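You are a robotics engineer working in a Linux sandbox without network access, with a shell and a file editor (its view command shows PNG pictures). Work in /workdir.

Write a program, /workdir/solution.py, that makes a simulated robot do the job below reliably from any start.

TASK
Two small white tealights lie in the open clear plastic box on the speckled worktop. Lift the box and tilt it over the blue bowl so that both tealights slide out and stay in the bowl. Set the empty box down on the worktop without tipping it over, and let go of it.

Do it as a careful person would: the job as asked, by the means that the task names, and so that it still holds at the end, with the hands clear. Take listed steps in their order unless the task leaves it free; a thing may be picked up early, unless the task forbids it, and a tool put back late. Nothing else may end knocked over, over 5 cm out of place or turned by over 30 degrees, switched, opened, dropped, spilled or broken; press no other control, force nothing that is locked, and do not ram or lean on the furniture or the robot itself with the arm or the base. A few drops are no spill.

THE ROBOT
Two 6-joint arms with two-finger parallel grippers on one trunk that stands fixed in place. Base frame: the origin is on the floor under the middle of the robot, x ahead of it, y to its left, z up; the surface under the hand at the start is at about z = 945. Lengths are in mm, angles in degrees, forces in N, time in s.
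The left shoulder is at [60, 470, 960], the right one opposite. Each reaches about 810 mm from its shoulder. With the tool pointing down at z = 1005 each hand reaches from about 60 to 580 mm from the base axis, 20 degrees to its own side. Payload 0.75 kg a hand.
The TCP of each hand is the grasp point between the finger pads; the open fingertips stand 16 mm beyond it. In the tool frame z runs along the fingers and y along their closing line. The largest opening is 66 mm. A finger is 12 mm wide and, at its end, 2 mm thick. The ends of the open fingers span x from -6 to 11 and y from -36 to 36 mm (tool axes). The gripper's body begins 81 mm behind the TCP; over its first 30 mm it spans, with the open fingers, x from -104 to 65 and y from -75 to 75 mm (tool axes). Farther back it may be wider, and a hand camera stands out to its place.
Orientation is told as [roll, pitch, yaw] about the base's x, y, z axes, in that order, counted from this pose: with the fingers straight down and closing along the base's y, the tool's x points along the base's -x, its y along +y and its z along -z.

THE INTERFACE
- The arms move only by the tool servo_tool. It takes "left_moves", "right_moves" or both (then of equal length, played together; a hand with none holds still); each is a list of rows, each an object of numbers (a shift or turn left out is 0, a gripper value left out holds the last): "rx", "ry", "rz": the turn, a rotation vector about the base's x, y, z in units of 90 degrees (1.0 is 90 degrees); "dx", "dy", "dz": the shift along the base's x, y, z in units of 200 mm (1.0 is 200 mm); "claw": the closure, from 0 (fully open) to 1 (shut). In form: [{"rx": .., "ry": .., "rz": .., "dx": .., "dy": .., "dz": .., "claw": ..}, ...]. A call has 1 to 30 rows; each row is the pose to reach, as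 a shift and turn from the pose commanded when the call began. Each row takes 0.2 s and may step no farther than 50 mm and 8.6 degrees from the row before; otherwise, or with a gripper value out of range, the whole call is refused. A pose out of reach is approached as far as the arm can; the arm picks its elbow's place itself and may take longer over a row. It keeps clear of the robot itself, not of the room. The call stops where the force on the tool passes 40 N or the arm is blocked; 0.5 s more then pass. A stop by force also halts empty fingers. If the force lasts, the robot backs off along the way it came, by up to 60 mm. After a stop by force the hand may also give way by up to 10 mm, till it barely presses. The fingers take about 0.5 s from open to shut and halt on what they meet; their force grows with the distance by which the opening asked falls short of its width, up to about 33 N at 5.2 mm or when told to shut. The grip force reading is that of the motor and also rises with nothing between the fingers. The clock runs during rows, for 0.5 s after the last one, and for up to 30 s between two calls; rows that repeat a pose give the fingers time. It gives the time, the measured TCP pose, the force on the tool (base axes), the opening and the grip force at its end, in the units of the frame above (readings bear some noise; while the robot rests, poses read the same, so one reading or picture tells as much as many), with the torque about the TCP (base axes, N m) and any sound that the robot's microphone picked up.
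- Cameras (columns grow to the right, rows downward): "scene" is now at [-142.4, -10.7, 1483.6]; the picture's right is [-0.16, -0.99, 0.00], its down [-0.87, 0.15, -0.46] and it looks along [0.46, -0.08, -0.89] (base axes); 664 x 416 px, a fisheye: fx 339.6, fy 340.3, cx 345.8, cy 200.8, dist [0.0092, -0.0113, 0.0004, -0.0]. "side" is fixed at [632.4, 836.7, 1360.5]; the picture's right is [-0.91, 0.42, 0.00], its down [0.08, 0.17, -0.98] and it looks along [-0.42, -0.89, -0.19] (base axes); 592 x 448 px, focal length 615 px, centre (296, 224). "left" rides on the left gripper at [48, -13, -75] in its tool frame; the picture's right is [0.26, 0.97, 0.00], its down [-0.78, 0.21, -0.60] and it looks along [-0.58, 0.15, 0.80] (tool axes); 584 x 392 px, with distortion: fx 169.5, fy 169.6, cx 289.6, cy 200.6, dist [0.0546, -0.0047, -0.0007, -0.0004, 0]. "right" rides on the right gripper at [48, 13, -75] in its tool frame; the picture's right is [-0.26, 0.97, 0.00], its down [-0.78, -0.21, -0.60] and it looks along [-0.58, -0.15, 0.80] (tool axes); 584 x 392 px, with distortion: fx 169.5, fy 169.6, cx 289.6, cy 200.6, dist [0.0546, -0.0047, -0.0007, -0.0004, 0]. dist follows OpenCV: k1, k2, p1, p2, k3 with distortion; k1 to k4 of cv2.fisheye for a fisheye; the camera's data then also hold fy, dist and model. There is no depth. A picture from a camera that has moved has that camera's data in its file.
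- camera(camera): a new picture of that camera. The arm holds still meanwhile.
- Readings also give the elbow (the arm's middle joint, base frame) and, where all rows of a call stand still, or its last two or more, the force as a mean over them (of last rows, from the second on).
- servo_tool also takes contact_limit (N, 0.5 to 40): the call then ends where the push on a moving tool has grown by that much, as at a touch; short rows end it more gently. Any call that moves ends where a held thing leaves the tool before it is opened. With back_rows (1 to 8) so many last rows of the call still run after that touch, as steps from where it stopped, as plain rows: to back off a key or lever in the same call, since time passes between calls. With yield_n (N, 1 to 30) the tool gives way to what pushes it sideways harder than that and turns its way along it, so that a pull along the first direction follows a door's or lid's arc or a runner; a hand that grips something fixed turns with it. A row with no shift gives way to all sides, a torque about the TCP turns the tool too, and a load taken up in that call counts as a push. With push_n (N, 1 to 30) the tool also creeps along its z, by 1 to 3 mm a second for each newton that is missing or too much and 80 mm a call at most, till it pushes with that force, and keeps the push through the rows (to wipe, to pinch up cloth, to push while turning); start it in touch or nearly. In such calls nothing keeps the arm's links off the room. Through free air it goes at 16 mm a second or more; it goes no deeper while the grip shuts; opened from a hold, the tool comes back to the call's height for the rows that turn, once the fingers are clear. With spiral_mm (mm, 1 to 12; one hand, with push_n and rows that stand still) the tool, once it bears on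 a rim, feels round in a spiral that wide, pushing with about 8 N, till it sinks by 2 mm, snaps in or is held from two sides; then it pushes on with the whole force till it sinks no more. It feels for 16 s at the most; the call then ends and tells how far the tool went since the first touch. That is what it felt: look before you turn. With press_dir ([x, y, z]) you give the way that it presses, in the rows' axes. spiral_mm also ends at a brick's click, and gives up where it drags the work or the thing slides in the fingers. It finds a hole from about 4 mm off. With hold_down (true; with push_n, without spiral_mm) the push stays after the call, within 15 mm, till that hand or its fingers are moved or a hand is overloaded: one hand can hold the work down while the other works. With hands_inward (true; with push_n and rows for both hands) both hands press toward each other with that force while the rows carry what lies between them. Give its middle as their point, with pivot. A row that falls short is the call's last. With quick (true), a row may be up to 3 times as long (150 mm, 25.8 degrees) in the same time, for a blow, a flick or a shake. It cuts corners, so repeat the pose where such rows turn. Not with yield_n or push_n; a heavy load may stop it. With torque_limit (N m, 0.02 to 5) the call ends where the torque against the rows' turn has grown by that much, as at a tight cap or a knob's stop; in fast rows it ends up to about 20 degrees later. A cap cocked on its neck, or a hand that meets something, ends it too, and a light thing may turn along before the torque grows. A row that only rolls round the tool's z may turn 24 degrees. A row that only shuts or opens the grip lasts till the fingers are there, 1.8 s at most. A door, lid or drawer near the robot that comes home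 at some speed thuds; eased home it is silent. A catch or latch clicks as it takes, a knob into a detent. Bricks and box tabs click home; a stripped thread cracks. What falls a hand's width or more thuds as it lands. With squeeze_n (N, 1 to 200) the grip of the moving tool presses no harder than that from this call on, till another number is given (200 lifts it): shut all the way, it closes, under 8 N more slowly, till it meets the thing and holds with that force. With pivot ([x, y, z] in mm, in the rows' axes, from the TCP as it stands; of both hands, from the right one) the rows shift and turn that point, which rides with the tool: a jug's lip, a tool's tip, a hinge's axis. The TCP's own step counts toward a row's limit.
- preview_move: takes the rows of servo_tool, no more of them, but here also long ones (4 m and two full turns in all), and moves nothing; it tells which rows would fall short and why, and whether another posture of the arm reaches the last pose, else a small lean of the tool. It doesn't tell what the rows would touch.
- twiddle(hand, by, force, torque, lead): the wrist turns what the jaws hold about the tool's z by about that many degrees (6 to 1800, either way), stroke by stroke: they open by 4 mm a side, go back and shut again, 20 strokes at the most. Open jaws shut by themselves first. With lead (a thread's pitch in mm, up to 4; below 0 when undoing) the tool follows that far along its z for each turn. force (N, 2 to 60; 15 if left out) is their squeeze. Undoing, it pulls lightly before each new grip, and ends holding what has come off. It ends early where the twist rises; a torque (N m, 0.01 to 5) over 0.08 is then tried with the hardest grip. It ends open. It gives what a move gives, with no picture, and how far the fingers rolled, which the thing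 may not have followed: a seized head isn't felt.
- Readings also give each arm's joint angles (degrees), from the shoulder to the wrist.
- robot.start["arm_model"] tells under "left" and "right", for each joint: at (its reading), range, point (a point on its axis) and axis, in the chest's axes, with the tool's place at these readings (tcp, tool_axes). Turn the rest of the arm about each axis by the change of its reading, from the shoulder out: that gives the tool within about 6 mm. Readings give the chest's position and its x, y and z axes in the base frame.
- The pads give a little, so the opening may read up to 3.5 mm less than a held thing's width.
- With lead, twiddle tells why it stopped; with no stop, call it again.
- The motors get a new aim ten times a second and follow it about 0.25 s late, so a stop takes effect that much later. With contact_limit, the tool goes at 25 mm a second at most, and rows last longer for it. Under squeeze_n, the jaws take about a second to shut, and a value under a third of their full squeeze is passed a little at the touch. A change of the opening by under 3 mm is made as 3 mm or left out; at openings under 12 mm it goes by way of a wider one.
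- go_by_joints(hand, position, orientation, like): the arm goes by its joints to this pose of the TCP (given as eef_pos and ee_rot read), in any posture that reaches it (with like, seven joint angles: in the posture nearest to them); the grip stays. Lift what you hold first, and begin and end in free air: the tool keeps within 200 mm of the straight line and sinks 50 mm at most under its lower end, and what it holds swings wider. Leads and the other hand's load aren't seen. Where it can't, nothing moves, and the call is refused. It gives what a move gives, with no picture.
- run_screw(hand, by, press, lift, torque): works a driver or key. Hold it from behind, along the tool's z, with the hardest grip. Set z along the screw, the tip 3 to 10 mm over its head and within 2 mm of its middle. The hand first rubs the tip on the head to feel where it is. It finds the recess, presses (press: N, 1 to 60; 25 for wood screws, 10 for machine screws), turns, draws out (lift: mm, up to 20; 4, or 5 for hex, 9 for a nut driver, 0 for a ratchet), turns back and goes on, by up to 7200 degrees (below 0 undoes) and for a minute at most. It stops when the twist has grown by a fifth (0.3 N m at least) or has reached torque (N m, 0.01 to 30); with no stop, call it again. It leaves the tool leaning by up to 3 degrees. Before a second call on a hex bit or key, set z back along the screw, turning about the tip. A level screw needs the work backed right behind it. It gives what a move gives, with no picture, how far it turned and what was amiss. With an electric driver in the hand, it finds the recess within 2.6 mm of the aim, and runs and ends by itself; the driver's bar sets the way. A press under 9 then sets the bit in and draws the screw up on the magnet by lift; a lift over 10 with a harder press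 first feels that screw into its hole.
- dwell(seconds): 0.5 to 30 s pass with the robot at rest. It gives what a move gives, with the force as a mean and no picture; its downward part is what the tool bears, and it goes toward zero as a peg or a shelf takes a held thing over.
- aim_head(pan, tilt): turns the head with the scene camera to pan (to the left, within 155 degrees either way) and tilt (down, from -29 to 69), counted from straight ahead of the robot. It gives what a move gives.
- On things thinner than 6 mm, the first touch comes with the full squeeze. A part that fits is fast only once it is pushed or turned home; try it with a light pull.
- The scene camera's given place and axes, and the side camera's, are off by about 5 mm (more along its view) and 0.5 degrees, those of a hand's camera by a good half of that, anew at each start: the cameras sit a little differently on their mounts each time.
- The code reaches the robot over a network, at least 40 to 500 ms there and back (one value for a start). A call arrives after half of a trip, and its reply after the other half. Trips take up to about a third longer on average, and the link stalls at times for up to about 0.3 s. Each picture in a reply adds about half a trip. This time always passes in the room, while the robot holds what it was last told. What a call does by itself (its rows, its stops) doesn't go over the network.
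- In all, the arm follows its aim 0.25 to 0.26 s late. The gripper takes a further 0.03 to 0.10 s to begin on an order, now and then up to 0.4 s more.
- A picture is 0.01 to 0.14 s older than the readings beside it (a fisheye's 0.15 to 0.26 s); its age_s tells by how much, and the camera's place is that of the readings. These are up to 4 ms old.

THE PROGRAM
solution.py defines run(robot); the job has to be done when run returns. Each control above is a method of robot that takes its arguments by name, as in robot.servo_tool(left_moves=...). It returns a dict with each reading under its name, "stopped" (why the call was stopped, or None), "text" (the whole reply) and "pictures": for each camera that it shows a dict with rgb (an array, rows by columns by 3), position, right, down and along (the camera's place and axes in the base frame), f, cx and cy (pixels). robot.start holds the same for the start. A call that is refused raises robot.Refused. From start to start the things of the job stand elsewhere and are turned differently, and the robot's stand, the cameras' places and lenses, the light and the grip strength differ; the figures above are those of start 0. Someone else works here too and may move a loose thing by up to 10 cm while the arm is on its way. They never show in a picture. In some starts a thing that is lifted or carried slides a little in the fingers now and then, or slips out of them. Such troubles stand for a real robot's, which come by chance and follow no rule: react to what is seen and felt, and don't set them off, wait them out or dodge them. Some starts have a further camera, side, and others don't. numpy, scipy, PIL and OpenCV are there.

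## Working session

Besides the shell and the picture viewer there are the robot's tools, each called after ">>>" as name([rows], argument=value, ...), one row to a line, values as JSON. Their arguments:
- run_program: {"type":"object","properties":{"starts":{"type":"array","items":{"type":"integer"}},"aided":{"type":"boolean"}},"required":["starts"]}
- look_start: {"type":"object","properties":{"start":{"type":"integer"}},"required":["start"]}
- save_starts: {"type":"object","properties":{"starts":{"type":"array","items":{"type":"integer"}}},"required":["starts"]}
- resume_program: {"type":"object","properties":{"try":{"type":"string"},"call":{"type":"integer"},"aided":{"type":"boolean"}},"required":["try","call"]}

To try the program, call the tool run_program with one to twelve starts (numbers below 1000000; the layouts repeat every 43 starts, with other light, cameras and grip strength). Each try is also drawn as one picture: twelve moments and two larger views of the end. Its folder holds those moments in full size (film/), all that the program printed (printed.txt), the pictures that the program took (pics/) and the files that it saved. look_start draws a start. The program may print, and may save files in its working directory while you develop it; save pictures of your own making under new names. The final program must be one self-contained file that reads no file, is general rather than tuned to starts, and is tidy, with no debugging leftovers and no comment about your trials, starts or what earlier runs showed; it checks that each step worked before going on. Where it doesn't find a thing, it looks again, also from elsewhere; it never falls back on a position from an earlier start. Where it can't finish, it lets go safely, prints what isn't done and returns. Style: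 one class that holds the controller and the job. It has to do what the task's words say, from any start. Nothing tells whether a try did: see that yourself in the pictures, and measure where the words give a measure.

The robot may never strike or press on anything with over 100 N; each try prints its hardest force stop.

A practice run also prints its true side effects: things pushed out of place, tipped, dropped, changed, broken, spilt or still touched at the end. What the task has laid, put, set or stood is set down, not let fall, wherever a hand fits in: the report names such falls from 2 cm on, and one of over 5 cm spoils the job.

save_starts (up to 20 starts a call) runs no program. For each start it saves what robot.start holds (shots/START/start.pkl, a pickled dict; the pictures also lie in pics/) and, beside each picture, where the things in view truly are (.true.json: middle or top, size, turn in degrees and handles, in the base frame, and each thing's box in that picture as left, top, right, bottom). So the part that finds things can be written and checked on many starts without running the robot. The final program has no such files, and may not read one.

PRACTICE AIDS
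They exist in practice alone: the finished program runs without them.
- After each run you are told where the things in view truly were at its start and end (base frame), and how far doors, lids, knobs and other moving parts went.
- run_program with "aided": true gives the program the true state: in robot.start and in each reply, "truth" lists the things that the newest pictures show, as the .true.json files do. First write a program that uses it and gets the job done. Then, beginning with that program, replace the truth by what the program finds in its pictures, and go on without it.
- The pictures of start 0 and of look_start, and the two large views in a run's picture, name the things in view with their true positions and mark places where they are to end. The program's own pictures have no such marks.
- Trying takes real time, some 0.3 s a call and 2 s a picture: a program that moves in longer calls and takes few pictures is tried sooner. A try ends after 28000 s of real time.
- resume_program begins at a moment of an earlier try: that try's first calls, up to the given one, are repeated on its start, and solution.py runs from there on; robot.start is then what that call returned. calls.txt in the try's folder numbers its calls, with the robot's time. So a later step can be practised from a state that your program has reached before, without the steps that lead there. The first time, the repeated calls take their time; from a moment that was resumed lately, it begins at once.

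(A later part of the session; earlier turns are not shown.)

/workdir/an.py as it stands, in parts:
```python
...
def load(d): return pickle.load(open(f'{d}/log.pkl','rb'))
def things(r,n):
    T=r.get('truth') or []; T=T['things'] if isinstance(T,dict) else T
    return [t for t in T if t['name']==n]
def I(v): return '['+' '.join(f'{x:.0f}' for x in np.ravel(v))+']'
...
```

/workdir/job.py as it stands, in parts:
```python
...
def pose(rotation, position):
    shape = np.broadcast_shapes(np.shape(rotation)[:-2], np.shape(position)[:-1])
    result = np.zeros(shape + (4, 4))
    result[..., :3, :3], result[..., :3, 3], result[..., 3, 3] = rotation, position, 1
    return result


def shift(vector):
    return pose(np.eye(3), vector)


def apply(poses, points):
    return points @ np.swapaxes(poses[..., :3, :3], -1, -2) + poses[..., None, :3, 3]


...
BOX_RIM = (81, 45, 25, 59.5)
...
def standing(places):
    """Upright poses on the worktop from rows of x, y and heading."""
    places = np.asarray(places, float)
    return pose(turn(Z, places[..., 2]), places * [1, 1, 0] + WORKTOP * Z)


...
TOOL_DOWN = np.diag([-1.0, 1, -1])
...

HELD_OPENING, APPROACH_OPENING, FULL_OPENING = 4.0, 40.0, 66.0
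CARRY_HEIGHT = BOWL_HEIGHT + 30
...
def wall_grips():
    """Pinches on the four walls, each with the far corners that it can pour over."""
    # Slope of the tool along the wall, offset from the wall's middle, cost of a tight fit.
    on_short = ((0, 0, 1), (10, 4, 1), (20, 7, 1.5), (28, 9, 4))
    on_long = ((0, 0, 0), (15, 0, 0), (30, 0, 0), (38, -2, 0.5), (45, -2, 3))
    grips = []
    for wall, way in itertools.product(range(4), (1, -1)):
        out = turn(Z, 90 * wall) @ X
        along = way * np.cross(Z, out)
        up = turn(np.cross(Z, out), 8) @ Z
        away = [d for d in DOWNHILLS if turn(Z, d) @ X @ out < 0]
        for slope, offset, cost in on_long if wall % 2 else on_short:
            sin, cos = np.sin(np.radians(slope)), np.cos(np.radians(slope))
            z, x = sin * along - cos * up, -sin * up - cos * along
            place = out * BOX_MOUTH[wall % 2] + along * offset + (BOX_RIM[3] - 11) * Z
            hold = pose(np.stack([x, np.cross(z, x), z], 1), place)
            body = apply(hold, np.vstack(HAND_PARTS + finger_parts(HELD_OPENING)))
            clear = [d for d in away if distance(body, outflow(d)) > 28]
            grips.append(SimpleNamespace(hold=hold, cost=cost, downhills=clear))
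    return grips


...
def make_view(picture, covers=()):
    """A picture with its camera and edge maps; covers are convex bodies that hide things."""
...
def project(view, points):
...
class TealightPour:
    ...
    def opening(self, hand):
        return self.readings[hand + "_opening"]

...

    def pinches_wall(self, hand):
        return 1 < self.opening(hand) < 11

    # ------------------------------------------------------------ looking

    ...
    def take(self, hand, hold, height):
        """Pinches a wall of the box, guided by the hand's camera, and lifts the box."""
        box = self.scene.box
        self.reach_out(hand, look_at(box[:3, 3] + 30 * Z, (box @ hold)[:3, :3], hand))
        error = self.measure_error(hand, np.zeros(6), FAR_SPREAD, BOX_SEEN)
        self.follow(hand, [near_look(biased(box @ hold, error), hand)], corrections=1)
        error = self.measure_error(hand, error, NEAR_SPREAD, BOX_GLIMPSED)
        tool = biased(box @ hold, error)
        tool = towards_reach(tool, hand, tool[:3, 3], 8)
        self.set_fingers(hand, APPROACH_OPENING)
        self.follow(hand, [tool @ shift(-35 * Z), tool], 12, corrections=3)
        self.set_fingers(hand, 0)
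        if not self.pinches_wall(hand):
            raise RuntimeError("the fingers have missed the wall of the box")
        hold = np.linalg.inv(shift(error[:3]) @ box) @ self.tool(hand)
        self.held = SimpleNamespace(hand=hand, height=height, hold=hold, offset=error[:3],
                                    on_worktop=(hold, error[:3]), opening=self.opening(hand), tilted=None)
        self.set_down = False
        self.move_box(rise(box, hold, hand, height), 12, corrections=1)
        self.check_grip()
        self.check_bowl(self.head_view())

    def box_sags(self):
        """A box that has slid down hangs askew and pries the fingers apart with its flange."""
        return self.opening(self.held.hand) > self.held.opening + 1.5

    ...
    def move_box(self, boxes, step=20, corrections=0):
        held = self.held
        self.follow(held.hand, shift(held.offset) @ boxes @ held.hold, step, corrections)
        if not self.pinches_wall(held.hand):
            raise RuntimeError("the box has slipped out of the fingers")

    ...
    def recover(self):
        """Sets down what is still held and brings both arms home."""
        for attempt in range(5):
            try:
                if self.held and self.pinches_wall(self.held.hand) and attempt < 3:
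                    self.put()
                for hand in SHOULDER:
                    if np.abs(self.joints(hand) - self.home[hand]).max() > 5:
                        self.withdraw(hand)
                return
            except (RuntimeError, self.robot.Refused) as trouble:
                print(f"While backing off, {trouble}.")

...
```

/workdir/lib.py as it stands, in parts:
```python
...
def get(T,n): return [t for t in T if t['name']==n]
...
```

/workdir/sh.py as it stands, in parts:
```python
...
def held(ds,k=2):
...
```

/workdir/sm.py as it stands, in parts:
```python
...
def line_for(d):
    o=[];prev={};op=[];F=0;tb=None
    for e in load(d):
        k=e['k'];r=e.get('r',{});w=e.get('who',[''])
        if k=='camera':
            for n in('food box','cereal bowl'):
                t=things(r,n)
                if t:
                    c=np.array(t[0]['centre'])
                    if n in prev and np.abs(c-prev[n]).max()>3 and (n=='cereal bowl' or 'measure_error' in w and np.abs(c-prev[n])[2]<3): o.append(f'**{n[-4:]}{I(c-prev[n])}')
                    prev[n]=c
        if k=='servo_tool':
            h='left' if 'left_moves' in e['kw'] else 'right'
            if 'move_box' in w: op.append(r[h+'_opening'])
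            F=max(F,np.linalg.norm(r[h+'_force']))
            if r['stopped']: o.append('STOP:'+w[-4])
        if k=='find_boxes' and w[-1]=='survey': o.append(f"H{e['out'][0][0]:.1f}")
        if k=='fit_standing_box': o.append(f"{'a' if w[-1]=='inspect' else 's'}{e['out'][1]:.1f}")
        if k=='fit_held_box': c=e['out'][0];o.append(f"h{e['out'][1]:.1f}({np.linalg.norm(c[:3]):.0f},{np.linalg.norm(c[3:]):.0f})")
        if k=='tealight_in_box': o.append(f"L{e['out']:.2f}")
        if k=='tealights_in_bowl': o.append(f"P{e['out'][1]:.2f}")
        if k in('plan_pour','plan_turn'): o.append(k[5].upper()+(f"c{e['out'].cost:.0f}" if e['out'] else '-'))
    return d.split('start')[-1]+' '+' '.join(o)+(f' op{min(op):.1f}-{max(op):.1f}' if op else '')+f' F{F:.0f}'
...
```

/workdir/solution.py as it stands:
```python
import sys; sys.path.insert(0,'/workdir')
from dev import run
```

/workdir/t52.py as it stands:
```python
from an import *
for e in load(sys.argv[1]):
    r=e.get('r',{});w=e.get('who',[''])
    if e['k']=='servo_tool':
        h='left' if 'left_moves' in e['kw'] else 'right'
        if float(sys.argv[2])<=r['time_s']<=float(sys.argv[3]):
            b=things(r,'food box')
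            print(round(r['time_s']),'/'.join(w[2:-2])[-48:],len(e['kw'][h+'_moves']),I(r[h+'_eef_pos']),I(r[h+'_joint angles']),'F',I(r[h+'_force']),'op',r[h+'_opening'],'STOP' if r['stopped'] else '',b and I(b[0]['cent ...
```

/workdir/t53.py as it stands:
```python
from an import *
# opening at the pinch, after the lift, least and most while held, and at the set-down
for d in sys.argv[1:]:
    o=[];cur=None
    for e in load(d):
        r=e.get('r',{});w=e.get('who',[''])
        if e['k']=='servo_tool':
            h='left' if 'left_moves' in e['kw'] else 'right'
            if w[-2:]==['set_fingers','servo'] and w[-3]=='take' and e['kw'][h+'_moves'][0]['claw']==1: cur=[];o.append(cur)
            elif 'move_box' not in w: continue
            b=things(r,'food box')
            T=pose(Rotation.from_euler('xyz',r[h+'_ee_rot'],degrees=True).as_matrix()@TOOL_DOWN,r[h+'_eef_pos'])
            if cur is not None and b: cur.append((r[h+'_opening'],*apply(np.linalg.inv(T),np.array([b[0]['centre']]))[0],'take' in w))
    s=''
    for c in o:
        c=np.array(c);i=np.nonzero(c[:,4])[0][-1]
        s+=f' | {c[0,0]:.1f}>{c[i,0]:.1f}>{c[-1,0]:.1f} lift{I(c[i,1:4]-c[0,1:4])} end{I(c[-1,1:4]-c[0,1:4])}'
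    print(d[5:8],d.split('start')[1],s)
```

>>> run_program(starts=[250,251,255,293,336], aided=true)

```text
start 250: the program ran to its end; ended at 103 s after 40 calls; force stops 0; side effects: none; picture: runs/015_start250/film.png
truly, at the start (base frame, mm): food box middle [458.0, -27.0, 975.0], turned 3.0 degrees; cereal bowl middle [496.0, -196.0, 979.0], turned -176.0 degrees; tealight middle [428.0, -29.0, 957.0], turned -87.0 degrees; tealight middle [488.0, -25.0, 957.0], turned -87.0 degrees; jug mixer plug middle [420.0, -678.0, 1100.0], turned -180.0 degrees; mixer dial middle [479.0, -480.0, 989.0], turned to 0.0 degrees (shut 0.0, open 90.0); front large ring knob middle [340.0, 490.0, 872.0], turned to 0.0 degrees (shut 0.0, open 150.0); jug mixer cord middle [473.0, -634.0, 972.0]; front small ring knob middle [340.0, 375.0, 872.0], turned to 0.0 degrees (shut 0.0, open 150.0); mixer jug middle [618.0, -420.0, 1129.0], turned -90.0 degrees; back small ring knob middle [340.0, 260.0, 872.0], turned to 0.0 degrees (shut 0.0, open 150.0); mixer lid middle [670.0, -420.0, 1260.0], turned -90.0 degrees; jug mixer middle [644.0, -420.0, 1101.0], turned -90.0 degrees; oven mode dial middle [334.0, 472.0, 755.0], turned to 0.0 degrees (shut 0.0, open 270.0); back large ring knob middle [340.0, 145.0, 872.0], turned to 0.0 degrees (shut 0.0, open 150.0)
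truly, at the end (base frame, mm): food box middle [461.0, -25.0, 975.0], turned 1.0 degrees; cereal bowl middle [496.0, -196.0, 979.0], turned -176.0 degrees; tealight middle [511.0, -183.0, 972.0], turned 124.0 degrees; tealight middle [484.0, -215.0, 972.0], turned 100.0 degrees; jug mixer plug middle [420.0, -678.0, 1100.0], turned -180.0 degrees; mixer dial middle [479.0, -480.0, 989.0], turned to 0.0 degrees (shut 0.0, open 90.0); front large ring knob middle [340.0, 490.0, 872.0], turned to 0.0 degrees (shut 0.0, open 150.0); front small ring knob middle [340.0, 375.0, 872.0], turned to 0.0 degrees (shut 0.0, open 150.0); jug mixer cord middle [473.0, -634.0, 972.0]; mixer jug middle [618.0, -420.0, 1129.0], turned -90.0 degrees; back small ring knob middle [340.0, 260.0, 872.0], turned to 0.0 degrees (shut 0.0, open 150.0); mixer lid middle [670.0, -420.0, 1260.0], turned -90.0 degrees; oven mode dial middle [334.0, 472.0, 755.0], turned to 0.0 degrees (shut 0.0, open 270.0); jug mixer middle [644.0, -420.0, 1101.0], turned -90.0 degrees; back large ring knob middle [340.0, 145.0, 872.0], turned to 0.0 degrees (shut 0.0, open 150.0)
truly, parts that move: mixer dial turns from 0 (shut) to 90 (open) degrees: 0 at the start, 0 to 0 on the way, 0 at the end; front large ring knob turns from 0 (shut) to 150 (open) degrees: 0 at the start, 0 to 0 on the way, 0 at the end; front small ring knob turns from 0 (shut) to 150 (open) degrees: 0 at the start, 0 to 0 on the way, 0 at the end; back small ring knob turns from 0 (shut) to 150 (open) degrees: 0 at the start, 0 to 0 on the way, 0 at the end; oven mode dial turns from 0 (shut) to 270 (open) degrees: 0 at the start, 0 to 0 on the way, 0 at the end; back large ring knob turns from 0 (shut) to 150 (open) degrees: 0 at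 the start, 0 to 0 on the way, 0 at the end; oven temperature dial turns from 0 (shut) to 260 (open) degrees: 0 at the start, 0 to 0 on the way, 0 at the end
FAULT none
Done.

start 251: the program ran to its end; ended at 156 s after 55 calls; force stops 0; side effects: none; picture: runs/015_start251/film.png
truly, at the start (base frame, mm): food box middle [450.0, 30.0, 975.0], turned 101.0 degrees; cereal bowl middle [434.0, -174.0, 979.0], turned -75.0 degrees; tealight middle [456.0, 1.0, 957.0], turned 11.0 degrees; tealight middle [444.0, 59.0, 957.0], turned 11.0 degrees; mixer dial middle [429.0, -480.0, 989.0], turned to 0.0 degrees (shut 0.0, open 90.0); jug mixer plug middle [370.0, -678.0, 1100.0], turned -180.0 degrees; jug mixer cord middle [423.0, -634.0, 972.0]; mixer jug middle [568.0, -420.0, 1129.0], turned -90.0 degrees; front large ring knob middle [290.0, 490.0, 872.0], turned to 0.0 degrees (shut 0.0, open 150.0); front small ring knob middle [290.0, 375.0, 872.0], turned to 0.0 degrees (shut 0.0, open 150.0); mixer lid middle [620.0, -420.0, 1260.0], turned -90.0 degrees; back small ring knob middle [290.0, 260.0, 872.0], turned to 0.0 degrees (shut 0.0, open 150.0); jug mixer middle [594.0, -420.0, 1101.0], turned -90.0 degrees; oven mode dial middle [284.0, 472.0, 755.0], turned to 0.0 degrees (shut 0.0, open 270.0); top corner unit drawer middle [524.0, -350.0, 814.0], slid to 0.0 (shut 0.0, open 475.0); back large ring knob middle [290.0, 145.0, 872.0], turned to 0.0 degrees (shut 0.0, open 150.0)
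truly, at the end (base frame, mm): food box middle [454.0, 32.0, 975.0], turned 102.0 degrees; cereal bowl middle [434.0, -174.0, 979.0], turned -75.0 degrees; tealight middle [449.0, -178.0, 961.0], turned 13.0 degrees; tealight middle [417.0, -159.0, 972.0], turned 149.0 degrees; mixer dial middle [429.0, -480.0, 989.0], turned to 0.0 degrees (shut 0.0, open 90.0); jug mixer plug middle [370.0, -678.0, 1100.0], turned -180.0 degrees; jug mixer cord middle [423.0, -634.0, 972.0]; mixer jug middle [568.0, -420.0, 1129.0], turned -90.0 degrees; front large ring knob middle [290.0, 490.0, 872.0], turned to 0.0 degrees (shut 0.0, open 150.0); front small ring knob middle [290.0, 375.0, 872.0], turned to 0.0 degrees (shut 0.0, open 150.0); mixer lid middle [620.0, -420.0, 1260.0], turned -90.0 degrees; jug mixer middle [594.0, -420.0, 1101.0], turned -90.0 degrees; back small ring knob middle [290.0, 260.0, 872.0], turned to 0.0 degrees (shut 0.0, open 150.0); oven mode dial middle [284.0, 472.0, 755.0], turned to 0.0 degrees (shut 0.0, open 270.0); top corner unit drawer middle [524.0, -350.0, 814.0], slid to 0.0 (shut 0.0, open 475.0); back large ring knob middle [290.0, 145.0, 872.0], turned to 0.0 degrees (shut 0.0, open 150.0)
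truly, parts that move: mixer dial turns from 0 (shut) to 90 (open) degrees: 0 at the start, 0 to 0 on the way, 0 at the end; front large ring knob turns from 0 (shut) to 150 (open) degrees: 0 at the start, 0 to 0 on the way, 0 at the end; front small ring knob turns from 0 (shut) to 150 (open) degrees: 0 at the start, 0 to 0 on the way, 0 at the end; back small ring knob turns from 0 (shut) to 150 (open) degrees: 0 at the start, 0 to 0 on the way, 0 at the end; oven mode dial turns from 0 (shut) to 270 (open) degrees: 0 at the start, 0 to 0 on the way, 0 at the end; top corner unit drawer slides from 0 (shut) to 475 (open) mm: 0 at the start, 0 to 0 on the way, 0 at the end; back large ring knob turns from 0 (shut) to 150 (open) degrees: 0 at the start, 0 to 0 on the way, 0 at the end
FAULT hand
Done.

start 255: the program ran to its end; ended at 162 s after 63 calls; force stops 0; side effects: none; picture: runs/015_start255/film.png
truly, at the start (base frame, mm): food box middle [365.0, -15.0, 975.0], turned -59.0 degrees; cereal bowl middle [410.0, -200.0, 979.0], turned -90.0 degrees; tealight middle [350.0, 11.0, 957.0], turned -149.0 degrees; tealight middle [380.0, -41.0, 957.0], turned -149.0 degrees; mixer dial middle [429.0, -480.0, 989.0], turned to 0.0 degrees (shut 0.0, open 90.0); jug mixer plug middle [370.0, -678.0, 1100.0], turned -180.0 degrees; jug mixer cord middle [423.0, -634.0, 972.0]; mixer jug middle [568.0, -420.0, 1129.0], turned -90.0 degrees; front large ring knob middle [290.0, 490.0, 872.0], turned to 0.0 degrees (shut 0.0, open 150.0); front small ring knob middle [290.0, 375.0, 872.0], turned to 0.0 degrees (shut 0.0, open 150.0); mixer lid middle [620.0, -420.0, 1260.0], turned -90.0 degrees; back small ring knob middle [290.0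, 260.0, 872.0], turned to 0.0 degrees (shut 0.0, open 150.0); jug mixer middle [594.0, -420.0, 1101.0], turned -90.0 degrees; oven mode dial middle [284.0, 472.0, 755.0], turned to 0.0 degrees (shut 0.0, open 270.0); top corner unit drawer middle [524.0, -350.0, 814.0], slid to 0.0 (shut 0.0, open 475.0); back large ring knob middle [290.0, 145.0, 872.0], turned to 0.0 degrees (shut 0.0, open 150.0)
truly, at the end (base frame, mm): food box middle [367.0, -33.0, 975.0], turned 9.0 degrees; cereal bowl middle [410.0, -201.0, 979.0], turned -91.0 degrees; tealight middle [382.0, -218.0, 970.0], turned 122.0 degrees; tealight middle [420.0, -211.0, 961.0], turned 134.0 degrees; mixer dial middle [429.0, -480.0, 989.0], turned to 0.0 degrees (shut 0.0, open 90.0); jug mixer plug middle [370.0, -678.0, 1100.0], turned -180.0 degrees; jug mixer cord middle [423.0, -634.0, 972.0]; front large ring knob middle [290.0, 490.0, 872.0], turned to 0.0 degrees (shut 0.0, open 150.0); mixer jug middle [568.0, -420.0, 1129.0], turned -90.0 degrees; front small ring knob middle [290.0, 375.0, 872.0], turned to 0.0 degrees (shut 0.0, open 150.0); mixer lid middle [620.0, -420.0, 1260.0], turned -90.0 degrees; back small ring knob middle [290.0, 260.0, 872.0], turned to 0.0 degrees (shut 0.0, open 150.0); jug mixer middle [594.0, -420.0, 1101.0], turned -90.0 degrees; oven mode dial middle [284.0, 472.0, 755.0], turned to 0.0 degrees (shut 0.0, open 270.0); back large ring knob middle [290.0, 145.0, 872.0], turned to 0.0 degrees (shut 0.0, open 150.0); top corner unit drawer middle [524.0, -350.0, 814.0], slid to 0.0 (shut 0.0, open 475.0)
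truly, parts that move: mixer dial turns from 0 (shut) to 90 (open) degrees: 0 at the start, 0 to 0 on the way, 0 at the end; front large ring knob turns from 0 (shut) to 150 (open) degrees: 0 at the start, 0 to 0 on the way, 0 at the end; front small ring knob turns from 0 (shut) to 150 (open) degrees: 0 at the start, 0 to 0 on the way, 0 at the end; back small ring knob turns from 0 (shut) to 150 (open) degrees: 0 at the start, 0 to 0 on the way, 0 at the end; oven mode dial turns from 0 (shut) to 270 (open) degrees: 0 at the start, 0 to 0 on the way, 0 at the end; top corner unit drawer slides from 0 (shut) to 475 (open) mm: 0 at the start, 0 to 0 on the way, 0 at the end; back large ring knob turns from 0 (shut) to 150 (open) degrees: 0 at the start, 0 to 0 on the way, 0 at the end; oven temperature dial turns from 0 (shut) to 260 (open) degrees: 0 at the start, 0 to 0 on the way, 0 at the end
FAULT drop:pour:1:0.5
Starting over: the right arm was stopped: injected slip.
Done.

start 293: the program ran to its end; ended at 101 s after 41 calls; force stops 0; side effects: none; picture: runs/015_start293/film.png
truly, at the start (base frame, mm): food box middle [458.0, -27.0, 975.0], turned 3.0 degrees; cereal bowl middle [496.0, -196.0, 979.0], turned -176.0 degrees; tealight middle [428.0, -29.0, 957.0], turned -87.0 degrees; tealight middle [488.0, -25.0, 957.0], turned -87.0 degrees; jug mixer plug middle [420.0, -678.0, 1100.0], turned -180.0 degrees; mixer dial middle [479.0, -480.0, 989.0], turned to 0.0 degrees (shut 0.0, open 90.0); front large ring knob middle [340.0, 490.0, 872.0], turned to 0.0 degrees (shut 0.0, open 150.0); jug mixer cord middle [473.0, -634.0, 972.0]; front small ring knob middle [340.0, 375.0, 872.0], turned to 0.0 degrees (shut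 0.0, open 150.0); mixer jug middle [618.0, -420.0, 1129.0], turned -90.0 degrees; back small ring knob middle [340.0, 260.0, 872.0], turned to 0.0 degrees (shut 0.0, open 150.0); mixer lid middle [670.0, -420.0, 1260.0], turned -90.0 degrees; jug mixer middle [644.0, -420.0, 1101.0], turned -90.0 degrees; oven mode dial middle [334.0, 472.0, 755.0], turned to 0.0 degrees (shut 0.0, open 270.0); back large ring knob middle [340.0, 145.0, 872.0], turned to 0.0 degrees (shut 0.0, open 150.0)
truly, at the end (base frame, mm): food box middle [459.0, -25.0, 975.0], turned 3.0 degrees; cereal bowl middle [496.0, -196.0, 979.0], turned -176.0 degrees; tealight middle [507.0, -226.0, 969.0], turned -148.0 degrees; tealight middle [517.0, -195.0, 971.0], turned -28.0 degrees; jug mixer plug middle [420.0, -678.0, 1100.0], turned -180.0 degrees; mixer dial middle [479.0, -480.0, 989.0], turned to 0.0 degrees (shut 0.0, open 90.0); front large ring knob middle [340.0, 490.0, 872.0], turned to 0.0 degrees (shut 0.0, open 150.0); front small ring knob middle [340.0, 375.0, 872.0], turned to 0.0 degrees (shut 0.0, open 150.0); jug mixer cord middle [473.0, -634.0, 972.0]; mixer jug middle [618.0, -420.0, 1129.0], turned -90.0 degrees; back small ring knob middle [340.0, 260.0, 872.0], turned to 0.0 degrees (shut 0.0, open 150.0); mixer lid middle [670.0, -420.0, 1260.0], turned -90.0 degrees; oven mode dial middle [334.0, 472.0, 755.0], turned to 0.0 degrees (shut 0.0, open 270.0); jug mixer middle [644.0, -420.0, 1101.0], turned -90.0 degrees; back large ring knob middle [340.0, 145.0, 872.0], turned to 0.0 degrees (shut 0.0, open 150.0)
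truly, parts that move: mixer dial turns from 0 (shut) to 90 (open) degrees: 0 at the start, 0 to 0 on the way, 0 at the end; front large ring knob turns from 0 (shut) to 150 (open) degrees: 0 at the start, 0 to 0 on the way, 0 at the end; front small ring knob turns from 0 (shut) to 150 (open) degrees: 0 at the start, 0 to 0 on the way, 0 at the end; back small ring knob turns from 0 (shut) to 150 (open) degrees: 0 at the start, 0 to 0 on the way, 0 at the end; oven mode dial turns from 0 (shut) to 270 (open) degrees: 0 at the start, 0 to 0 on the way, 0 at the end; back large ring knob turns from 0 (shut) to 150 (open) degrees: 0 at the start, 0 to 0 on the way, 0 at the end; oven temperature dial turns from 0 (shut) to 260 (open) degrees: 0 at the start, 0 to 0 on the way, 0 at the end; top corner unit drawer slides from 0 (shut) to 475 (open) mm: 0 at the start, 0 to 0 on the way, 0 at the end
FAULT none
Done.

start 336: the program ran to its end; ended at 109 s after 41 calls; force stops 0; side effects: none; picture: runs/015_start336/film.png
truly, at the start (base frame, mm): food box middle [458.0, -27.0, 975.0], turned 3.0 degrees; cereal bowl middle [496.0, -196.0, 979.0], turned -176.0 degrees; tealight middle [428.0, -29.0, 957.0], turned -87.0 degrees; tealight middle [488.0, -25.0, 957.0], turned -87.0 degrees; jug mixer plug middle [420.0, -678.0, 1100.0], turned -180.0 degrees; mixer dial middle [479.0, -480.0, 989.0], turned to 0.0 degrees (shut 0.0, open 90.0); front large ring knob middle [340.0, 490.0, 872.0], turned to 0.0 degrees (shut 0.0, open 150.0); jug mixer cord middle [473.0, -634.0, 972.0]; front small ring knob middle [340.0, 375.0, 872.0], turned to 0.0 degrees (shut 0.0, open 150.0); mixer jug middle [618.0, -420.0, 1129.0], turned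 -90.0 degrees; back small ring knob middle [340.0, 260.0, 872.0], turned to 0.0 degrees (shut 0.0, open 150.0); mixer lid middle [670.0, -420.0, 1260.0], turned -90.0 degrees; jug mixer middle [644.0, -420.0, 1101.0], turned -90.0 degrees; oven mode dial middle [334.0, 472.0, 755.0], turned to 0.0 degrees (shut 0.0, open 270.0); back large ring knob middle [340.0, 145.0, 872.0], turned to 0.0 degrees (shut 0.0, open 150.0)
truly, at the end (base frame, mm): food box middle [461.0, -32.0, 975.0], turned 1.0 degrees; cereal bowl middle [496.0, -196.0, 979.0], turned -177.0 degrees; tealight middle [476.0, -194.0, 972.0], turned -49.0 degrees; tealight middle [517.0, -182.0, 967.0], turned -7.0 degrees; jug mixer plug middle [420.0, -678.0, 1100.0], turned -180.0 degrees; mixer dial middle [479.0, -480.0, 989.0], turned to 0.0 degrees (shut 0.0, open 90.0); front large ring knob middle [340.0, 490.0, 872.0], turned to 0.0 degrees (shut 0.0, open 150.0); front small ring knob middle [340.0, 375.0, 872.0], turned to 0.0 degrees (shut 0.0, open 150.0); jug mixer cord middle [473.0, -634.0, 972.0]; mixer jug middle [618.0, -420.0, 1129.0], turned -90.0 degrees; back small ring knob middle [340.0, 260.0, 872.0], turned to 0.0 degrees (shut 0.0, open 150.0); mixer lid middle [670.0, -420.0, 1260.0], turned -90.0 degrees; oven mode dial middle [334.0, 472.0, 755.0], turned to 0.0 degrees (shut 0.0, open 270.0); jug mixer middle [644.0, -420.0, 1101.0], turned -90.0 degrees; back large ring knob middle [340.0, 145.0, 872.0], turned to 0.0 degrees (shut 0.0, open 150.0)
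truly, parts that move: mixer dial turns from 0 (shut) to 90 (open) degrees: 0 at the start, 0 to 0 on the way, 0 at the end; front large ring knob turns from 0 (shut) to 150 (open) degrees: 0 at the start, 0 to 0 on the way, 0 at the end; front small ring knob turns from 0 (shut) to 150 (open) degrees: 0 at the start, 0 to 0 on the way, 0 at the end; back small ring knob turns from 0 (shut) to 150 (open) degrees: 0 at the start, 0 to 0 on the way, 0 at the end; oven mode dial turns from 0 (shut) to 270 (open) degrees: 0 at the start, 0 to 0 on the way, 0 at the end; back large ring knob turns from 0 (shut) to 150 (open) degrees: 0 at the start, 0 to 0 on the way, 0 at the end; oven temperature dial turns from 0 (shut) to 260 (open) degrees: 0 at the start, 0 to 0 on the way, 0 at the end; top corner unit drawer slides from 0 (shut) to 475 (open) mm: 0 at the start, 0 to 0 on the way, 0 at the end
FAULT none
Done.
```

```bash
cd /workdir && OMP_NUM_THREADS=1 python t53.py runs/015_*; OMP_NUM_THREADS=1 python sm.py runs/015_*; cat > t54.py <<'E'
from an import *
# pinch geometry: TCP (as read) in the true box frame, the fitted error, and the box's true tilt after each call
for d in sys.argv[1:]:
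    err=None;out=''
    for e in load(d):
        r=e.get('r',{});w=e.get('who',[''])
        if e['k']=='fit_standing_box': err=e['out'][0]
        if e['k']=='servo_tool':
            h='left' if 'left_moves' in e['kw'] else 'right';b=things(r,'food box')
            if w[-2:]==['set_fingers','servo'] and w[-3]=='take' and e['kw'][h+'_moves'][0]['claw']==1:
                T=pose(Rotation.from_euler('xyz',r[h+'_ee_rot'],degrees=True).as_matrix()@TOOL_DOWN,r[h+'_eef_pos'])
                B=standing([*b[0]['centre'][:2],b[0]['yaw']]);H=np.linalg.inv(B)@T
                out+=f" tcp{I(H[:3,3])} slope{np.degrees(np.arccos(-H[2,2])):.0f} err{I(err)} f{r[h+'_finger_force']:.0f} tilt {b[0].get('tilt',0)}"
            elif 'move_box' in w and w[w.index('move_box')-1]=='take': out+=f">{b[0].get('tilt',0)}"
    print(d[5:8],d.split('start')[1],out)
E
OMP_NUM_THREADS=1 python t54.py runs/01[345]_start250 runs/015_start293 runs/015_start336 runs/013_start25[1-7]
```

```text
015 250  | 3.5>3.9>4.1 lift[4 3 3] end[2 -0 3]
015 251  | 3.8>3.2>3.2 lift[-1 1 3] end[-1 0 2]
015 255  | 2.8>2.8>0.0 lift[1 0 0] end[78 -4 76] | 3.9>3.5>3.9 lift[-0 -2 4] end[-2 -0 1]
015 293  | 3.8>4.6>4.6 lift[5 2 3] end[2 -1 2]
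015 336  | 3.3>3.3>3.3 lift[3 3 1] end[-1 -1 1]
250 H2.3 Pc5 s2.3 s1.8 h1.3(10,2) h1.2(3,3) L0.27 H2.2 P0.90 op3.9-4.1 F27
251 H1.4 a2.7 L0.67 Pc14 s2.0 s2.2 h-0.0(0,0) h-0.0(0,0) L0.32 H1.2 a2.1 L0.40 P0.84 op3.2-3.2 F35
255 H2.2 Pc12 s2.7 s1.5 STOP:move_box H1.9 Pc13 s1.9 s1.3 h0.8(1,3) h1.1(2,2) L0.42 H2.1 P0.87 op0.0-3.9 F31
293 H2.2 Pc5 s2.2 s1.7 h1.2(7,2) h1.3(2,3) L0.31 H2.1 P0.77 op4.6-10.3 F28
336 H2.2 Pc4 s2.4 s1.8 h1.2(4,1) h1.1(4,3) L0.25 H2.1 P0.91 op3.3-3.3 F28
013 250  tcp[-2 -29 57] slope41 err[-6 6 5 1 -2 1] f33 tilt 1>19>19
014 250  tcp[-3 -30 58] slope41 err[-7 7 6 1 -2 0] f33 tilt 1>18>18
015 250  tcp[-5 -29 55] slope42 err[-7 7 4 3 -2 -1] f33 tilt 0>2>2
015 293  tcp[-4 -29 57] slope42 err[0 10 5 2 -2 1] f29 tilt 1>15>3
015 336  tcp[-4 -29 54] slope41 err[-10 5 2 1 -2 -0] f32 tilt 1>1>1
013 251  tcp[4 40 42] slope30 err[-10 7 -5 -1 0 -1] f29 tilt 0>1>0
013 252  tcp[4 -52 43] slope35 err[10 -8 -6 0 4 -4] f22 tilt 0>4>4
013 254  tcp[-74 8 40] slope20 err[-4 0 -8 -2 -1 3] f33 tilt 0>1>1
013 255  tcp[-1 -39 49] slope30 err[-8 6 -3 2 0 0] f33 tilt 0>2>2
013 256  tcp[-7 41 51] slope31 err[2 -9 2 0 -1 -1] f33 tilt 1>2>2 tcp[-80 -12 46] slope19 err[5 -11 -0 2 2 0] f33 tilt 0>2
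013 257  tcp[0 35 43] slope32 err[-22 -5 -6 -1 -1 -4] f33 tilt 0>1>1
```

```bash
cd /workdir && OMP_NUM_THREADS=1 python t52.py runs/015_start293 24 38; cat > t55.py <<'E'
from an import *
ims=[]
for d in sys.argv[1:]:
    L=load(d);got=[]
    for e in L:
        if e['k']=='camera' and e['kw']['camera']=='scene' and e['who'][-2] in('survey','look_around','take','measure_error'):
            got.append(e['r']['pictures']['scene'])
    for p in got[:4]:
        v=make_view(p);c=project(v,np.array([[470.,-50,1020]]))[0].astype(int)
        ims.append(cv2.resize(p['rgb'][c[1]-60:c[1]+50,c[0]-55:c[0]+55],None,fx=3,fy=3,interpolation=cv2.INTER_CUBIC))
cv2.imwrite('v55.png',np.vstack([np.hstack(ims[i:i+4]) for i in range(0,len(ims),4)])[...,::-1])
E
OMP_NUM_THREADS=1 python t55.py runs/013_start250 runs/015_start293
```

```text
26 work/empty_box/take 3 [420 -70 1038] [57 15 0 84 -34 52 71] F [-3 -1 3] op 39.9  [458 -27 975]
28 work/empty_box/take/follow 5 [455 -57 1000] [54 22 0 80 -33 48 69] F [-11 -13 -2] op 39.9  [458 -27 975]
30 work/empty_box/take 3 [456 -57 1002] [54 22 0 80 -33 48 70] F [-9 -13 -1] op 3.8  [459 -27 976]
32 work/empty_box/take/move_box/follow 11 [456 -57 1093] [54 21 0 64 -27 63 58] F [-10 -14 -10] op 10.3  [458 -30 1055]
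33 work/empty_box/take/move_box/follow/follow 1 [458 -58 1104] [54 21 0 62 -27 64 59] F [-7 -11 -9] op 4.6  [459 -26 1073]
37 work/empty_box/pour/move_box/follow 13 [478 -220 1099] [43 7 0 84 -35 66 76] F [13 12 4] op 4.6  [495 -192 1067]
```

View /workdir/v55.png

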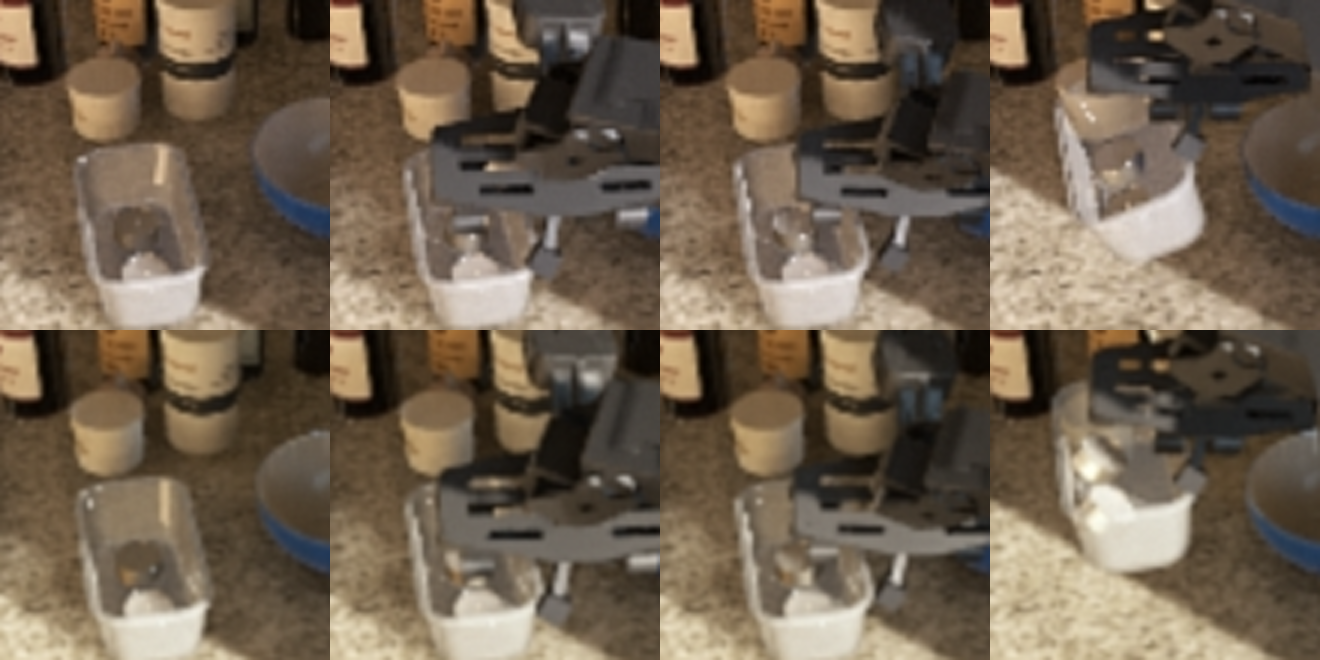

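```bash
cd /workdir && sed -n 12,18p runs/015_start293/calls.txt | cut -c1-160; python - <<'E'
import pickle
L=pickle.load(open(f'/workdir/runs/015_start293/log.pkl','rb'))
print([(e['r']['time_s'],e['r']['right_opening'],e['r']['right_finger_force']) for e in L if e['k']=='servo_tool' and 'right_moves' in e['kw'] and e['r']['right_opening']<11][:5])
for e in L:
    if e['k']=='servo_tool' and e['r']['right_opening']==10.3: print(e['r']['text'][:300]); print([ (round(r['dx']*200),round(r['dy']*200),round(r['dz']*200),round(r['rx']*90,1),round(r['ry']*90,1),round(r['rz']*90,1)) for r in e['kw']['right_moves']])
E
```

```text
12 29.5 s servo_tool
13 32.4 s servo_tool
14 33.2 s servo_tool
15 33.4 s camera
16 37.3 s servo_tool
17 39.9 s servo_tool
18 40.0 s camera
[(29.5, 3.8, 28.6), (32.4, 10.3, 1.4), (33.2, 4.6, 28.4), (37.3, 4.6, 29.5), (39.9, 4.6, 29.1)]
time_s: 32.4
left_eef_pos: [299.8, 469.6, 1158.5]
left_ee_rot: [0.1, 0.5, -0.1]
left_force: [0.1, -0.1, -0.5]
left_wrist_torque: [-0.03, 0.0, -0.04]
left_opening: 66.1
left_finger_force: 0.0
left_joint angles: [0.2, -19.3, 0.0, 90.7, -0.1, 109.1, 0.1]
left_elbow: [17.1, 470.0, 1262.8]
right_eef_pos:
[(-2, -3, 27, 1.5, -0.7, -0.3), (-3, -3, 35, 1.5, -0.7, -0.3), (-3, -4, 43, 1.5, -0.7, -0.3), (-3, -4, 51, 1.5, -0.7, -0.3), (-3, -4, 60, 1.5, -0.7, -0.3), (-4, -5, 68, 1.5, -0.7, -0.3), (-4, -5, 78, 1.5, -0.7, -0.3), (-4, -5, 89, 1.5, -0.7, -0.3), (-4, -5, 95, 1.3, -0.5, -0.3), (-3, -4, 97, 0.6, -0.0, -0.3), (-2, -2, 97, -0.1, 0.5, -0.3)]
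```

```bash
cd /workdir && cat > t56.py <<'E'
from job import *
def finger(op):
    secs=(((-4,9),2,16),((-14,15),13,-10),((-26,31),25,-42),((-20,22),28,-62))
    P=[]
    for (x0,y0,z0),(x1,y1,z1) in zip(secs,secs[1:]):
        for t in np.linspace(0,1,20):
            x=np.array(x0)*(1-t)+np.array(x1)*t;y=y0*(1-t)+y1*t;z=z0*(1-t)+z1*t
            P+=[(a,op/2+b,z) for a in x for b in (0,y)]
    return np.array(P)
for deeper in (0,2,4):
  row=[]
  for g in wall_grips()[:4]+wall_grips()[8:13]:
    H=shift(-deeper*Z)@g.hold;worst=99
    for op in (4,40):
        for s in (1,-1):
            p=apply(H,finger(op)*[1,s,1])
            if np.linalg.norm((p[0,:2]/[75.5,39.5]))>np.linalg.norm(apply(H,finger(op)*[1,-s,1])[0,:2]/[75.5,39.5]): continue
            ax=0 if abs(H[0,3])>60 else 1
            # clearance along the wall, or above the rim
            q=np.abs(p[:,:2])-[56,20];sd=np.linalg.norm(np.maximum(q,0),axis=1)+np.minimum(q.max(1),0)-19.5
            far=np.abs(p[:,1-ax])>(56,20)[1-ax]+6
            c=np.maximum(-sd,p[:,2]-60)[far]
            if len(c): worst=min(worst,c.min())
    row.append(f"{np.degrees(np.arccos(-g.hold[2,2])):.0f}:{worst:.1f}")
  print(deeper,row)
E
python t56.py
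```

```text
0 ['8:22.0', '13:15.4', '21:8.4', '29:3.5', '8:99.0', '17:99.0', '31:99.0', '39:99.0', '46:99.0']
2 ['8:20.0', '13:13.4', '21:6.4', '29:1.5', '8:99.0', '17:99.0', '31:99.0', '39:99.0', '46:99.0']
4 ['8:18.0', '13:11.4', '21:4.4', '29:-0.5', '8:99.0', '17:99.0', '31:99.0', '39:99.0', '46:99.0']
```

```bash
cd /workdir && python - <<'E'
s=open('job.py').read()
def rep(a,b,n=1):
    global s
    assert s.count(a)==n,(a,s.count(a))
    s=s.replace(a,b)
rep('''    # Slope of the tool along the wall, offset from the wall's middle, cost of a tight fit.
    on_short = ((0, 0, 1), (10, 4, 1), (20, 7, 1.5), (28, 9, 4))
    on_long = ((0, 0, 0), (15, 0, 0), (30, 0, 0), (38, -2, 0.5), (45, -2, 3))
''','''    # Slope of the tool along the wall, offset from the wall's middle, depth, cost of a tight fit.
    on_short = ((0, 0, 13, 1), (10, 4, 13, 1), (20, 7, 13, 1.5), (28, 9, 11, 4))
    on_long = ((0, 0, 14, 0), (15, 0, 14, 0), (30, 0, 14, 0), (38, -2, 14, 0.5), (45, -2, 13, 3))
''')
rep("for slope, offset, cost in on_long","for slope, offset, depth, cost in on_long")
rep("(BOX_RIM[3] - 11) * Z","(BOX_RIM[3] - depth) * Z")
rep('''
    def pinches_wall(self, hand):
        return 1 < self.opening(hand) < 11
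''','')
rep('''        if not self.pinches_wall(hand):
            raise RuntimeError("the fingers have missed''','''        if not SHUT_OPENING < self.opening(hand) < 2 * HELD_OPENING:
            raise RuntimeError("the fingers have missed''')
rep('''    def box_sags(self):''','''    def holds_box(self):
        return self.held is not None and self.opening(self.held.hand) > SHUT_OPENING

    def box_sags(self):''')
rep("if not self.pinches_wall(held.hand):","if not self.holds_box():")
rep("if self.held and self.pinches_wall(self.held.hand) and attempt < 3:","if self.holds_box() and attempt < 3:")
rep("HELD_OPENING, APPROACH_OPENING, FULL_OPENING = 4.0, 40.0, 66.0","SHUT_OPENING, HELD_OPENING, APPROACH_OPENING, FULL_OPENING = 1.0, 4.0, 40.0, 66.0")
open('job.py','w').write(s)
E
grep -n pinches_wall job.py; rm fault.txt; cat t39.py | head -30; (OMP_NUM_THREADS=1 python t39.py 0 > o0.txt &  OMP_NUM_THREADS=1 python t39.py 1 > o1.txt; wait); cat o0.txt o1.txt | cut -c1-110
```

```text
from job import *
from lib import truth,get
from t4 import offset
from mc import true_gap,HP,HO,desc
import sys
def rep(sc,p,off):
    hd=plan_tilt(sc,p.hold,p.downhill)[1];tl=np.arange(0,131,5.);Ts=pour_poses(sc,p.hold,p.downhill,tl,np.interp(tl,TILTS,hd));w=rise(sc.box,p.hold,'right',CARRY_HEIGHT)
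    fine=np.concatenate([line(a,b,5) for a,b in zip([sc.box,*w],w)]);A=np.concatenate([w,carry(w[-1],Ts[0]),Ts])
    return f"c{p.cost:.0f} {desc(p.hold)} sp{joints_for(sc.box@p.hold,'right')[1]:.0f} hb{bowl_gap(apply(sc.box@p.hold,HO),sc.bowl):.0f},{bowl_gap(apply(A@p.hold,HP),sc.bowl).min():.0f} bb{bowl_gap(apply(fine,BOX_POINTS),sc.bowl).min():.0f} o{true_gap(apply(np.array([sc.box,*A])@p.hold,HO),off)[0]:.0f},{true_gap(apply(A,BOX_POINTS),off)[0]:.0f}"
for s in (eval(sys.argv[2]) if len(sys.argv)>2 else range(43))[int(sys.argv[1])::2]:
    T=truth(s);b=get(T,'food box')[0];w=get(T,'cereal bowl')[0];off=offset(s)+[6,4]
    sc=layout(standing([*(b['centre'][:2]+np.array([6,4])),b['yaw']]),w['centre'][:2]+np.array([6,4]));p=plan_pour(sc);o=f'{s} '+(rep(sc,p,off) if p else 'none')
    if not p or p.cost>24:
        r=plan_turn(sc,p.cost if p else FORBIDDEN)
        if r: s2=layout(r.stand,sc.bowl,sc.origin);o=f"{s} c{p.cost if p else 999:.0f} T{r.hand[0]}{r.cost:.0f} {np.round(place_of(r.stand)-place_of(sc.box)).astype(int).tolist()} "+rep(s2,plan_pour(s2),off)
    print(o)
0 c3 L38 sp82 hb33,31 bb52 o88,55
2 c999 Tl14 [-20, 0, 30] c7 L45 sp29 hb32,38 bb82 o97,52
4 c6 L38 sp45 hb95,31 bb89 o53,23
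6 c17 L38 sp43 hb20,31 bb89 o67,39
8 c90 Tr22 [-40, -20, 20] c19 L30 sp26 hb44,38 bb15 o130,79
10 c8 L45 sp61 hb106,38 bb142 o45,14
12 c47 Tl13 [0, 0, -60] c9 L38 sp28 hb24,31 bb69 o60,31
14 c4 L38 sp89 hb27,31 bb59 o110,71
16 c6 L38 sp34 hb22,31 bb51 o129,93
18 c23 L30 sp19 hb22,33 bb39 o131,80
20 c5 L38 sp27 hb65,31 bb86 o92,56
22 c9 L45 sp74 hb21,38 bb49 o70,49
24 c999 Tl21 [-40, -20, -40] c22 L30 sp26 hb39,38 bb24 o72,20
26 c42 Tl13 [0, 0, -20] c13 L30 sp60 hb26,38 bb31 o73,22
28 c19 S10 sp21 hb41,24 bb41 o138,47
30 c4 L38 sp112 hb81,31 bb45 o68,47
32 c27 L30 sp16 hb64,38 bb39 o72,20
34 c14 L30 sp39 hb50,38 bb67 o54,22
36 c14 L30 sp40 hb31,38 bb42 o69,39
38 c94 Tr21 [-40, 0, -10] c25 L45 sp51 hb31,38 bb100 o62,22
40 c15 L30 sp19 hb95,21 bb17 o70,34
42 c17 S20 sp31 hb21,26 bb35 o132,66
1 c77 Tl12 [0, 0, 20] c4 L38 sp47 hb71,31 bb83 o97,52
3 c35 Tl16 [-40, 15, -20] c14 L45 sp17 hb23,38 bb29 o137,99
5 c13 L30 sp42 hb35,38 bb55 o114,57
7 c3 L38 sp118 hb54,31 bb88 o92,67
9 c10 L30 sp64 hb21,21 bb64 o80,44
11 c6 L38 sp45 hb23,31 bb64 o53,37
13 c40 Tr14 [-20, 0, -30] c23 L45 sp50 hb19,36 bb93 o72,35
15 c8 L45 sp40 hb85,38 bb49 o63,39
17 c17 L38 sp11 hb89,31 bb38 o68,39
19 c6 L38 sp42 hb85,31 bb57 o65,36
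21 c999 Tl13 [0, 0, 40] c9 L45 sp52 hb76,38 bb77 o64,30
23 c6 S20 sp120 hb46,28 bb50 o51,65
25 c5 L38 sp34 hb36,31 bb50 o83,54
27 c999 Tl19 [-40, -20, -40] c26 L38 sp28 hb81,50 bb87 o104,38
29 c113 Tl13 [0, 0, 20] c4 L38 sp46 hb38,31 bb47 o64,37
31 c999 Tl17 [-40, -20, -20] c46 L38 sp32 hb40,50 bb35 o82,38
33 c4 L38 sp62 hb34,31 bb88 o79,35
35 c5 L38 sp98 hb24,31 bb51 o53,28
37 c5 L38 sp80 hb37,31 bb66 o75,49
39 c22 S20 sp30 hb23,26 bb17 o96,36
41 c999 Tl12 [0, 0, -60] c10 S20 sp31 hb32,28 bb49 o95,68
```

```bash
cd /workdir && cp solution.py stub.py && cp job.py job_v5.py && cp job.py solution.py && awk 'length>110{print FILENAME": "FNR": "length}' solution.py; python -m pyflakes solution.py 2>&1 | head; python - <<'E'
import ast,re
src=open('/workdir/solution.py').read();t=ast.parse(src)
names=[n.name for n in ast.walk(t) if isinstance(n,ast.FunctionDef)]+[x.id for n in t.body if isinstance(n,ast.Assign) for tg in n.targets for x in ast.walk(tg) if isinstance(x,ast.Name)]
print('unused:',[n for n in names if len(re.findall(r'\b'+n+r'\b',src))<2])
E
```

```text
solution.py: 340: 113
solution.py: 1028: 111
python3.13: No module named pyflakes
unused: ['__init__']
```

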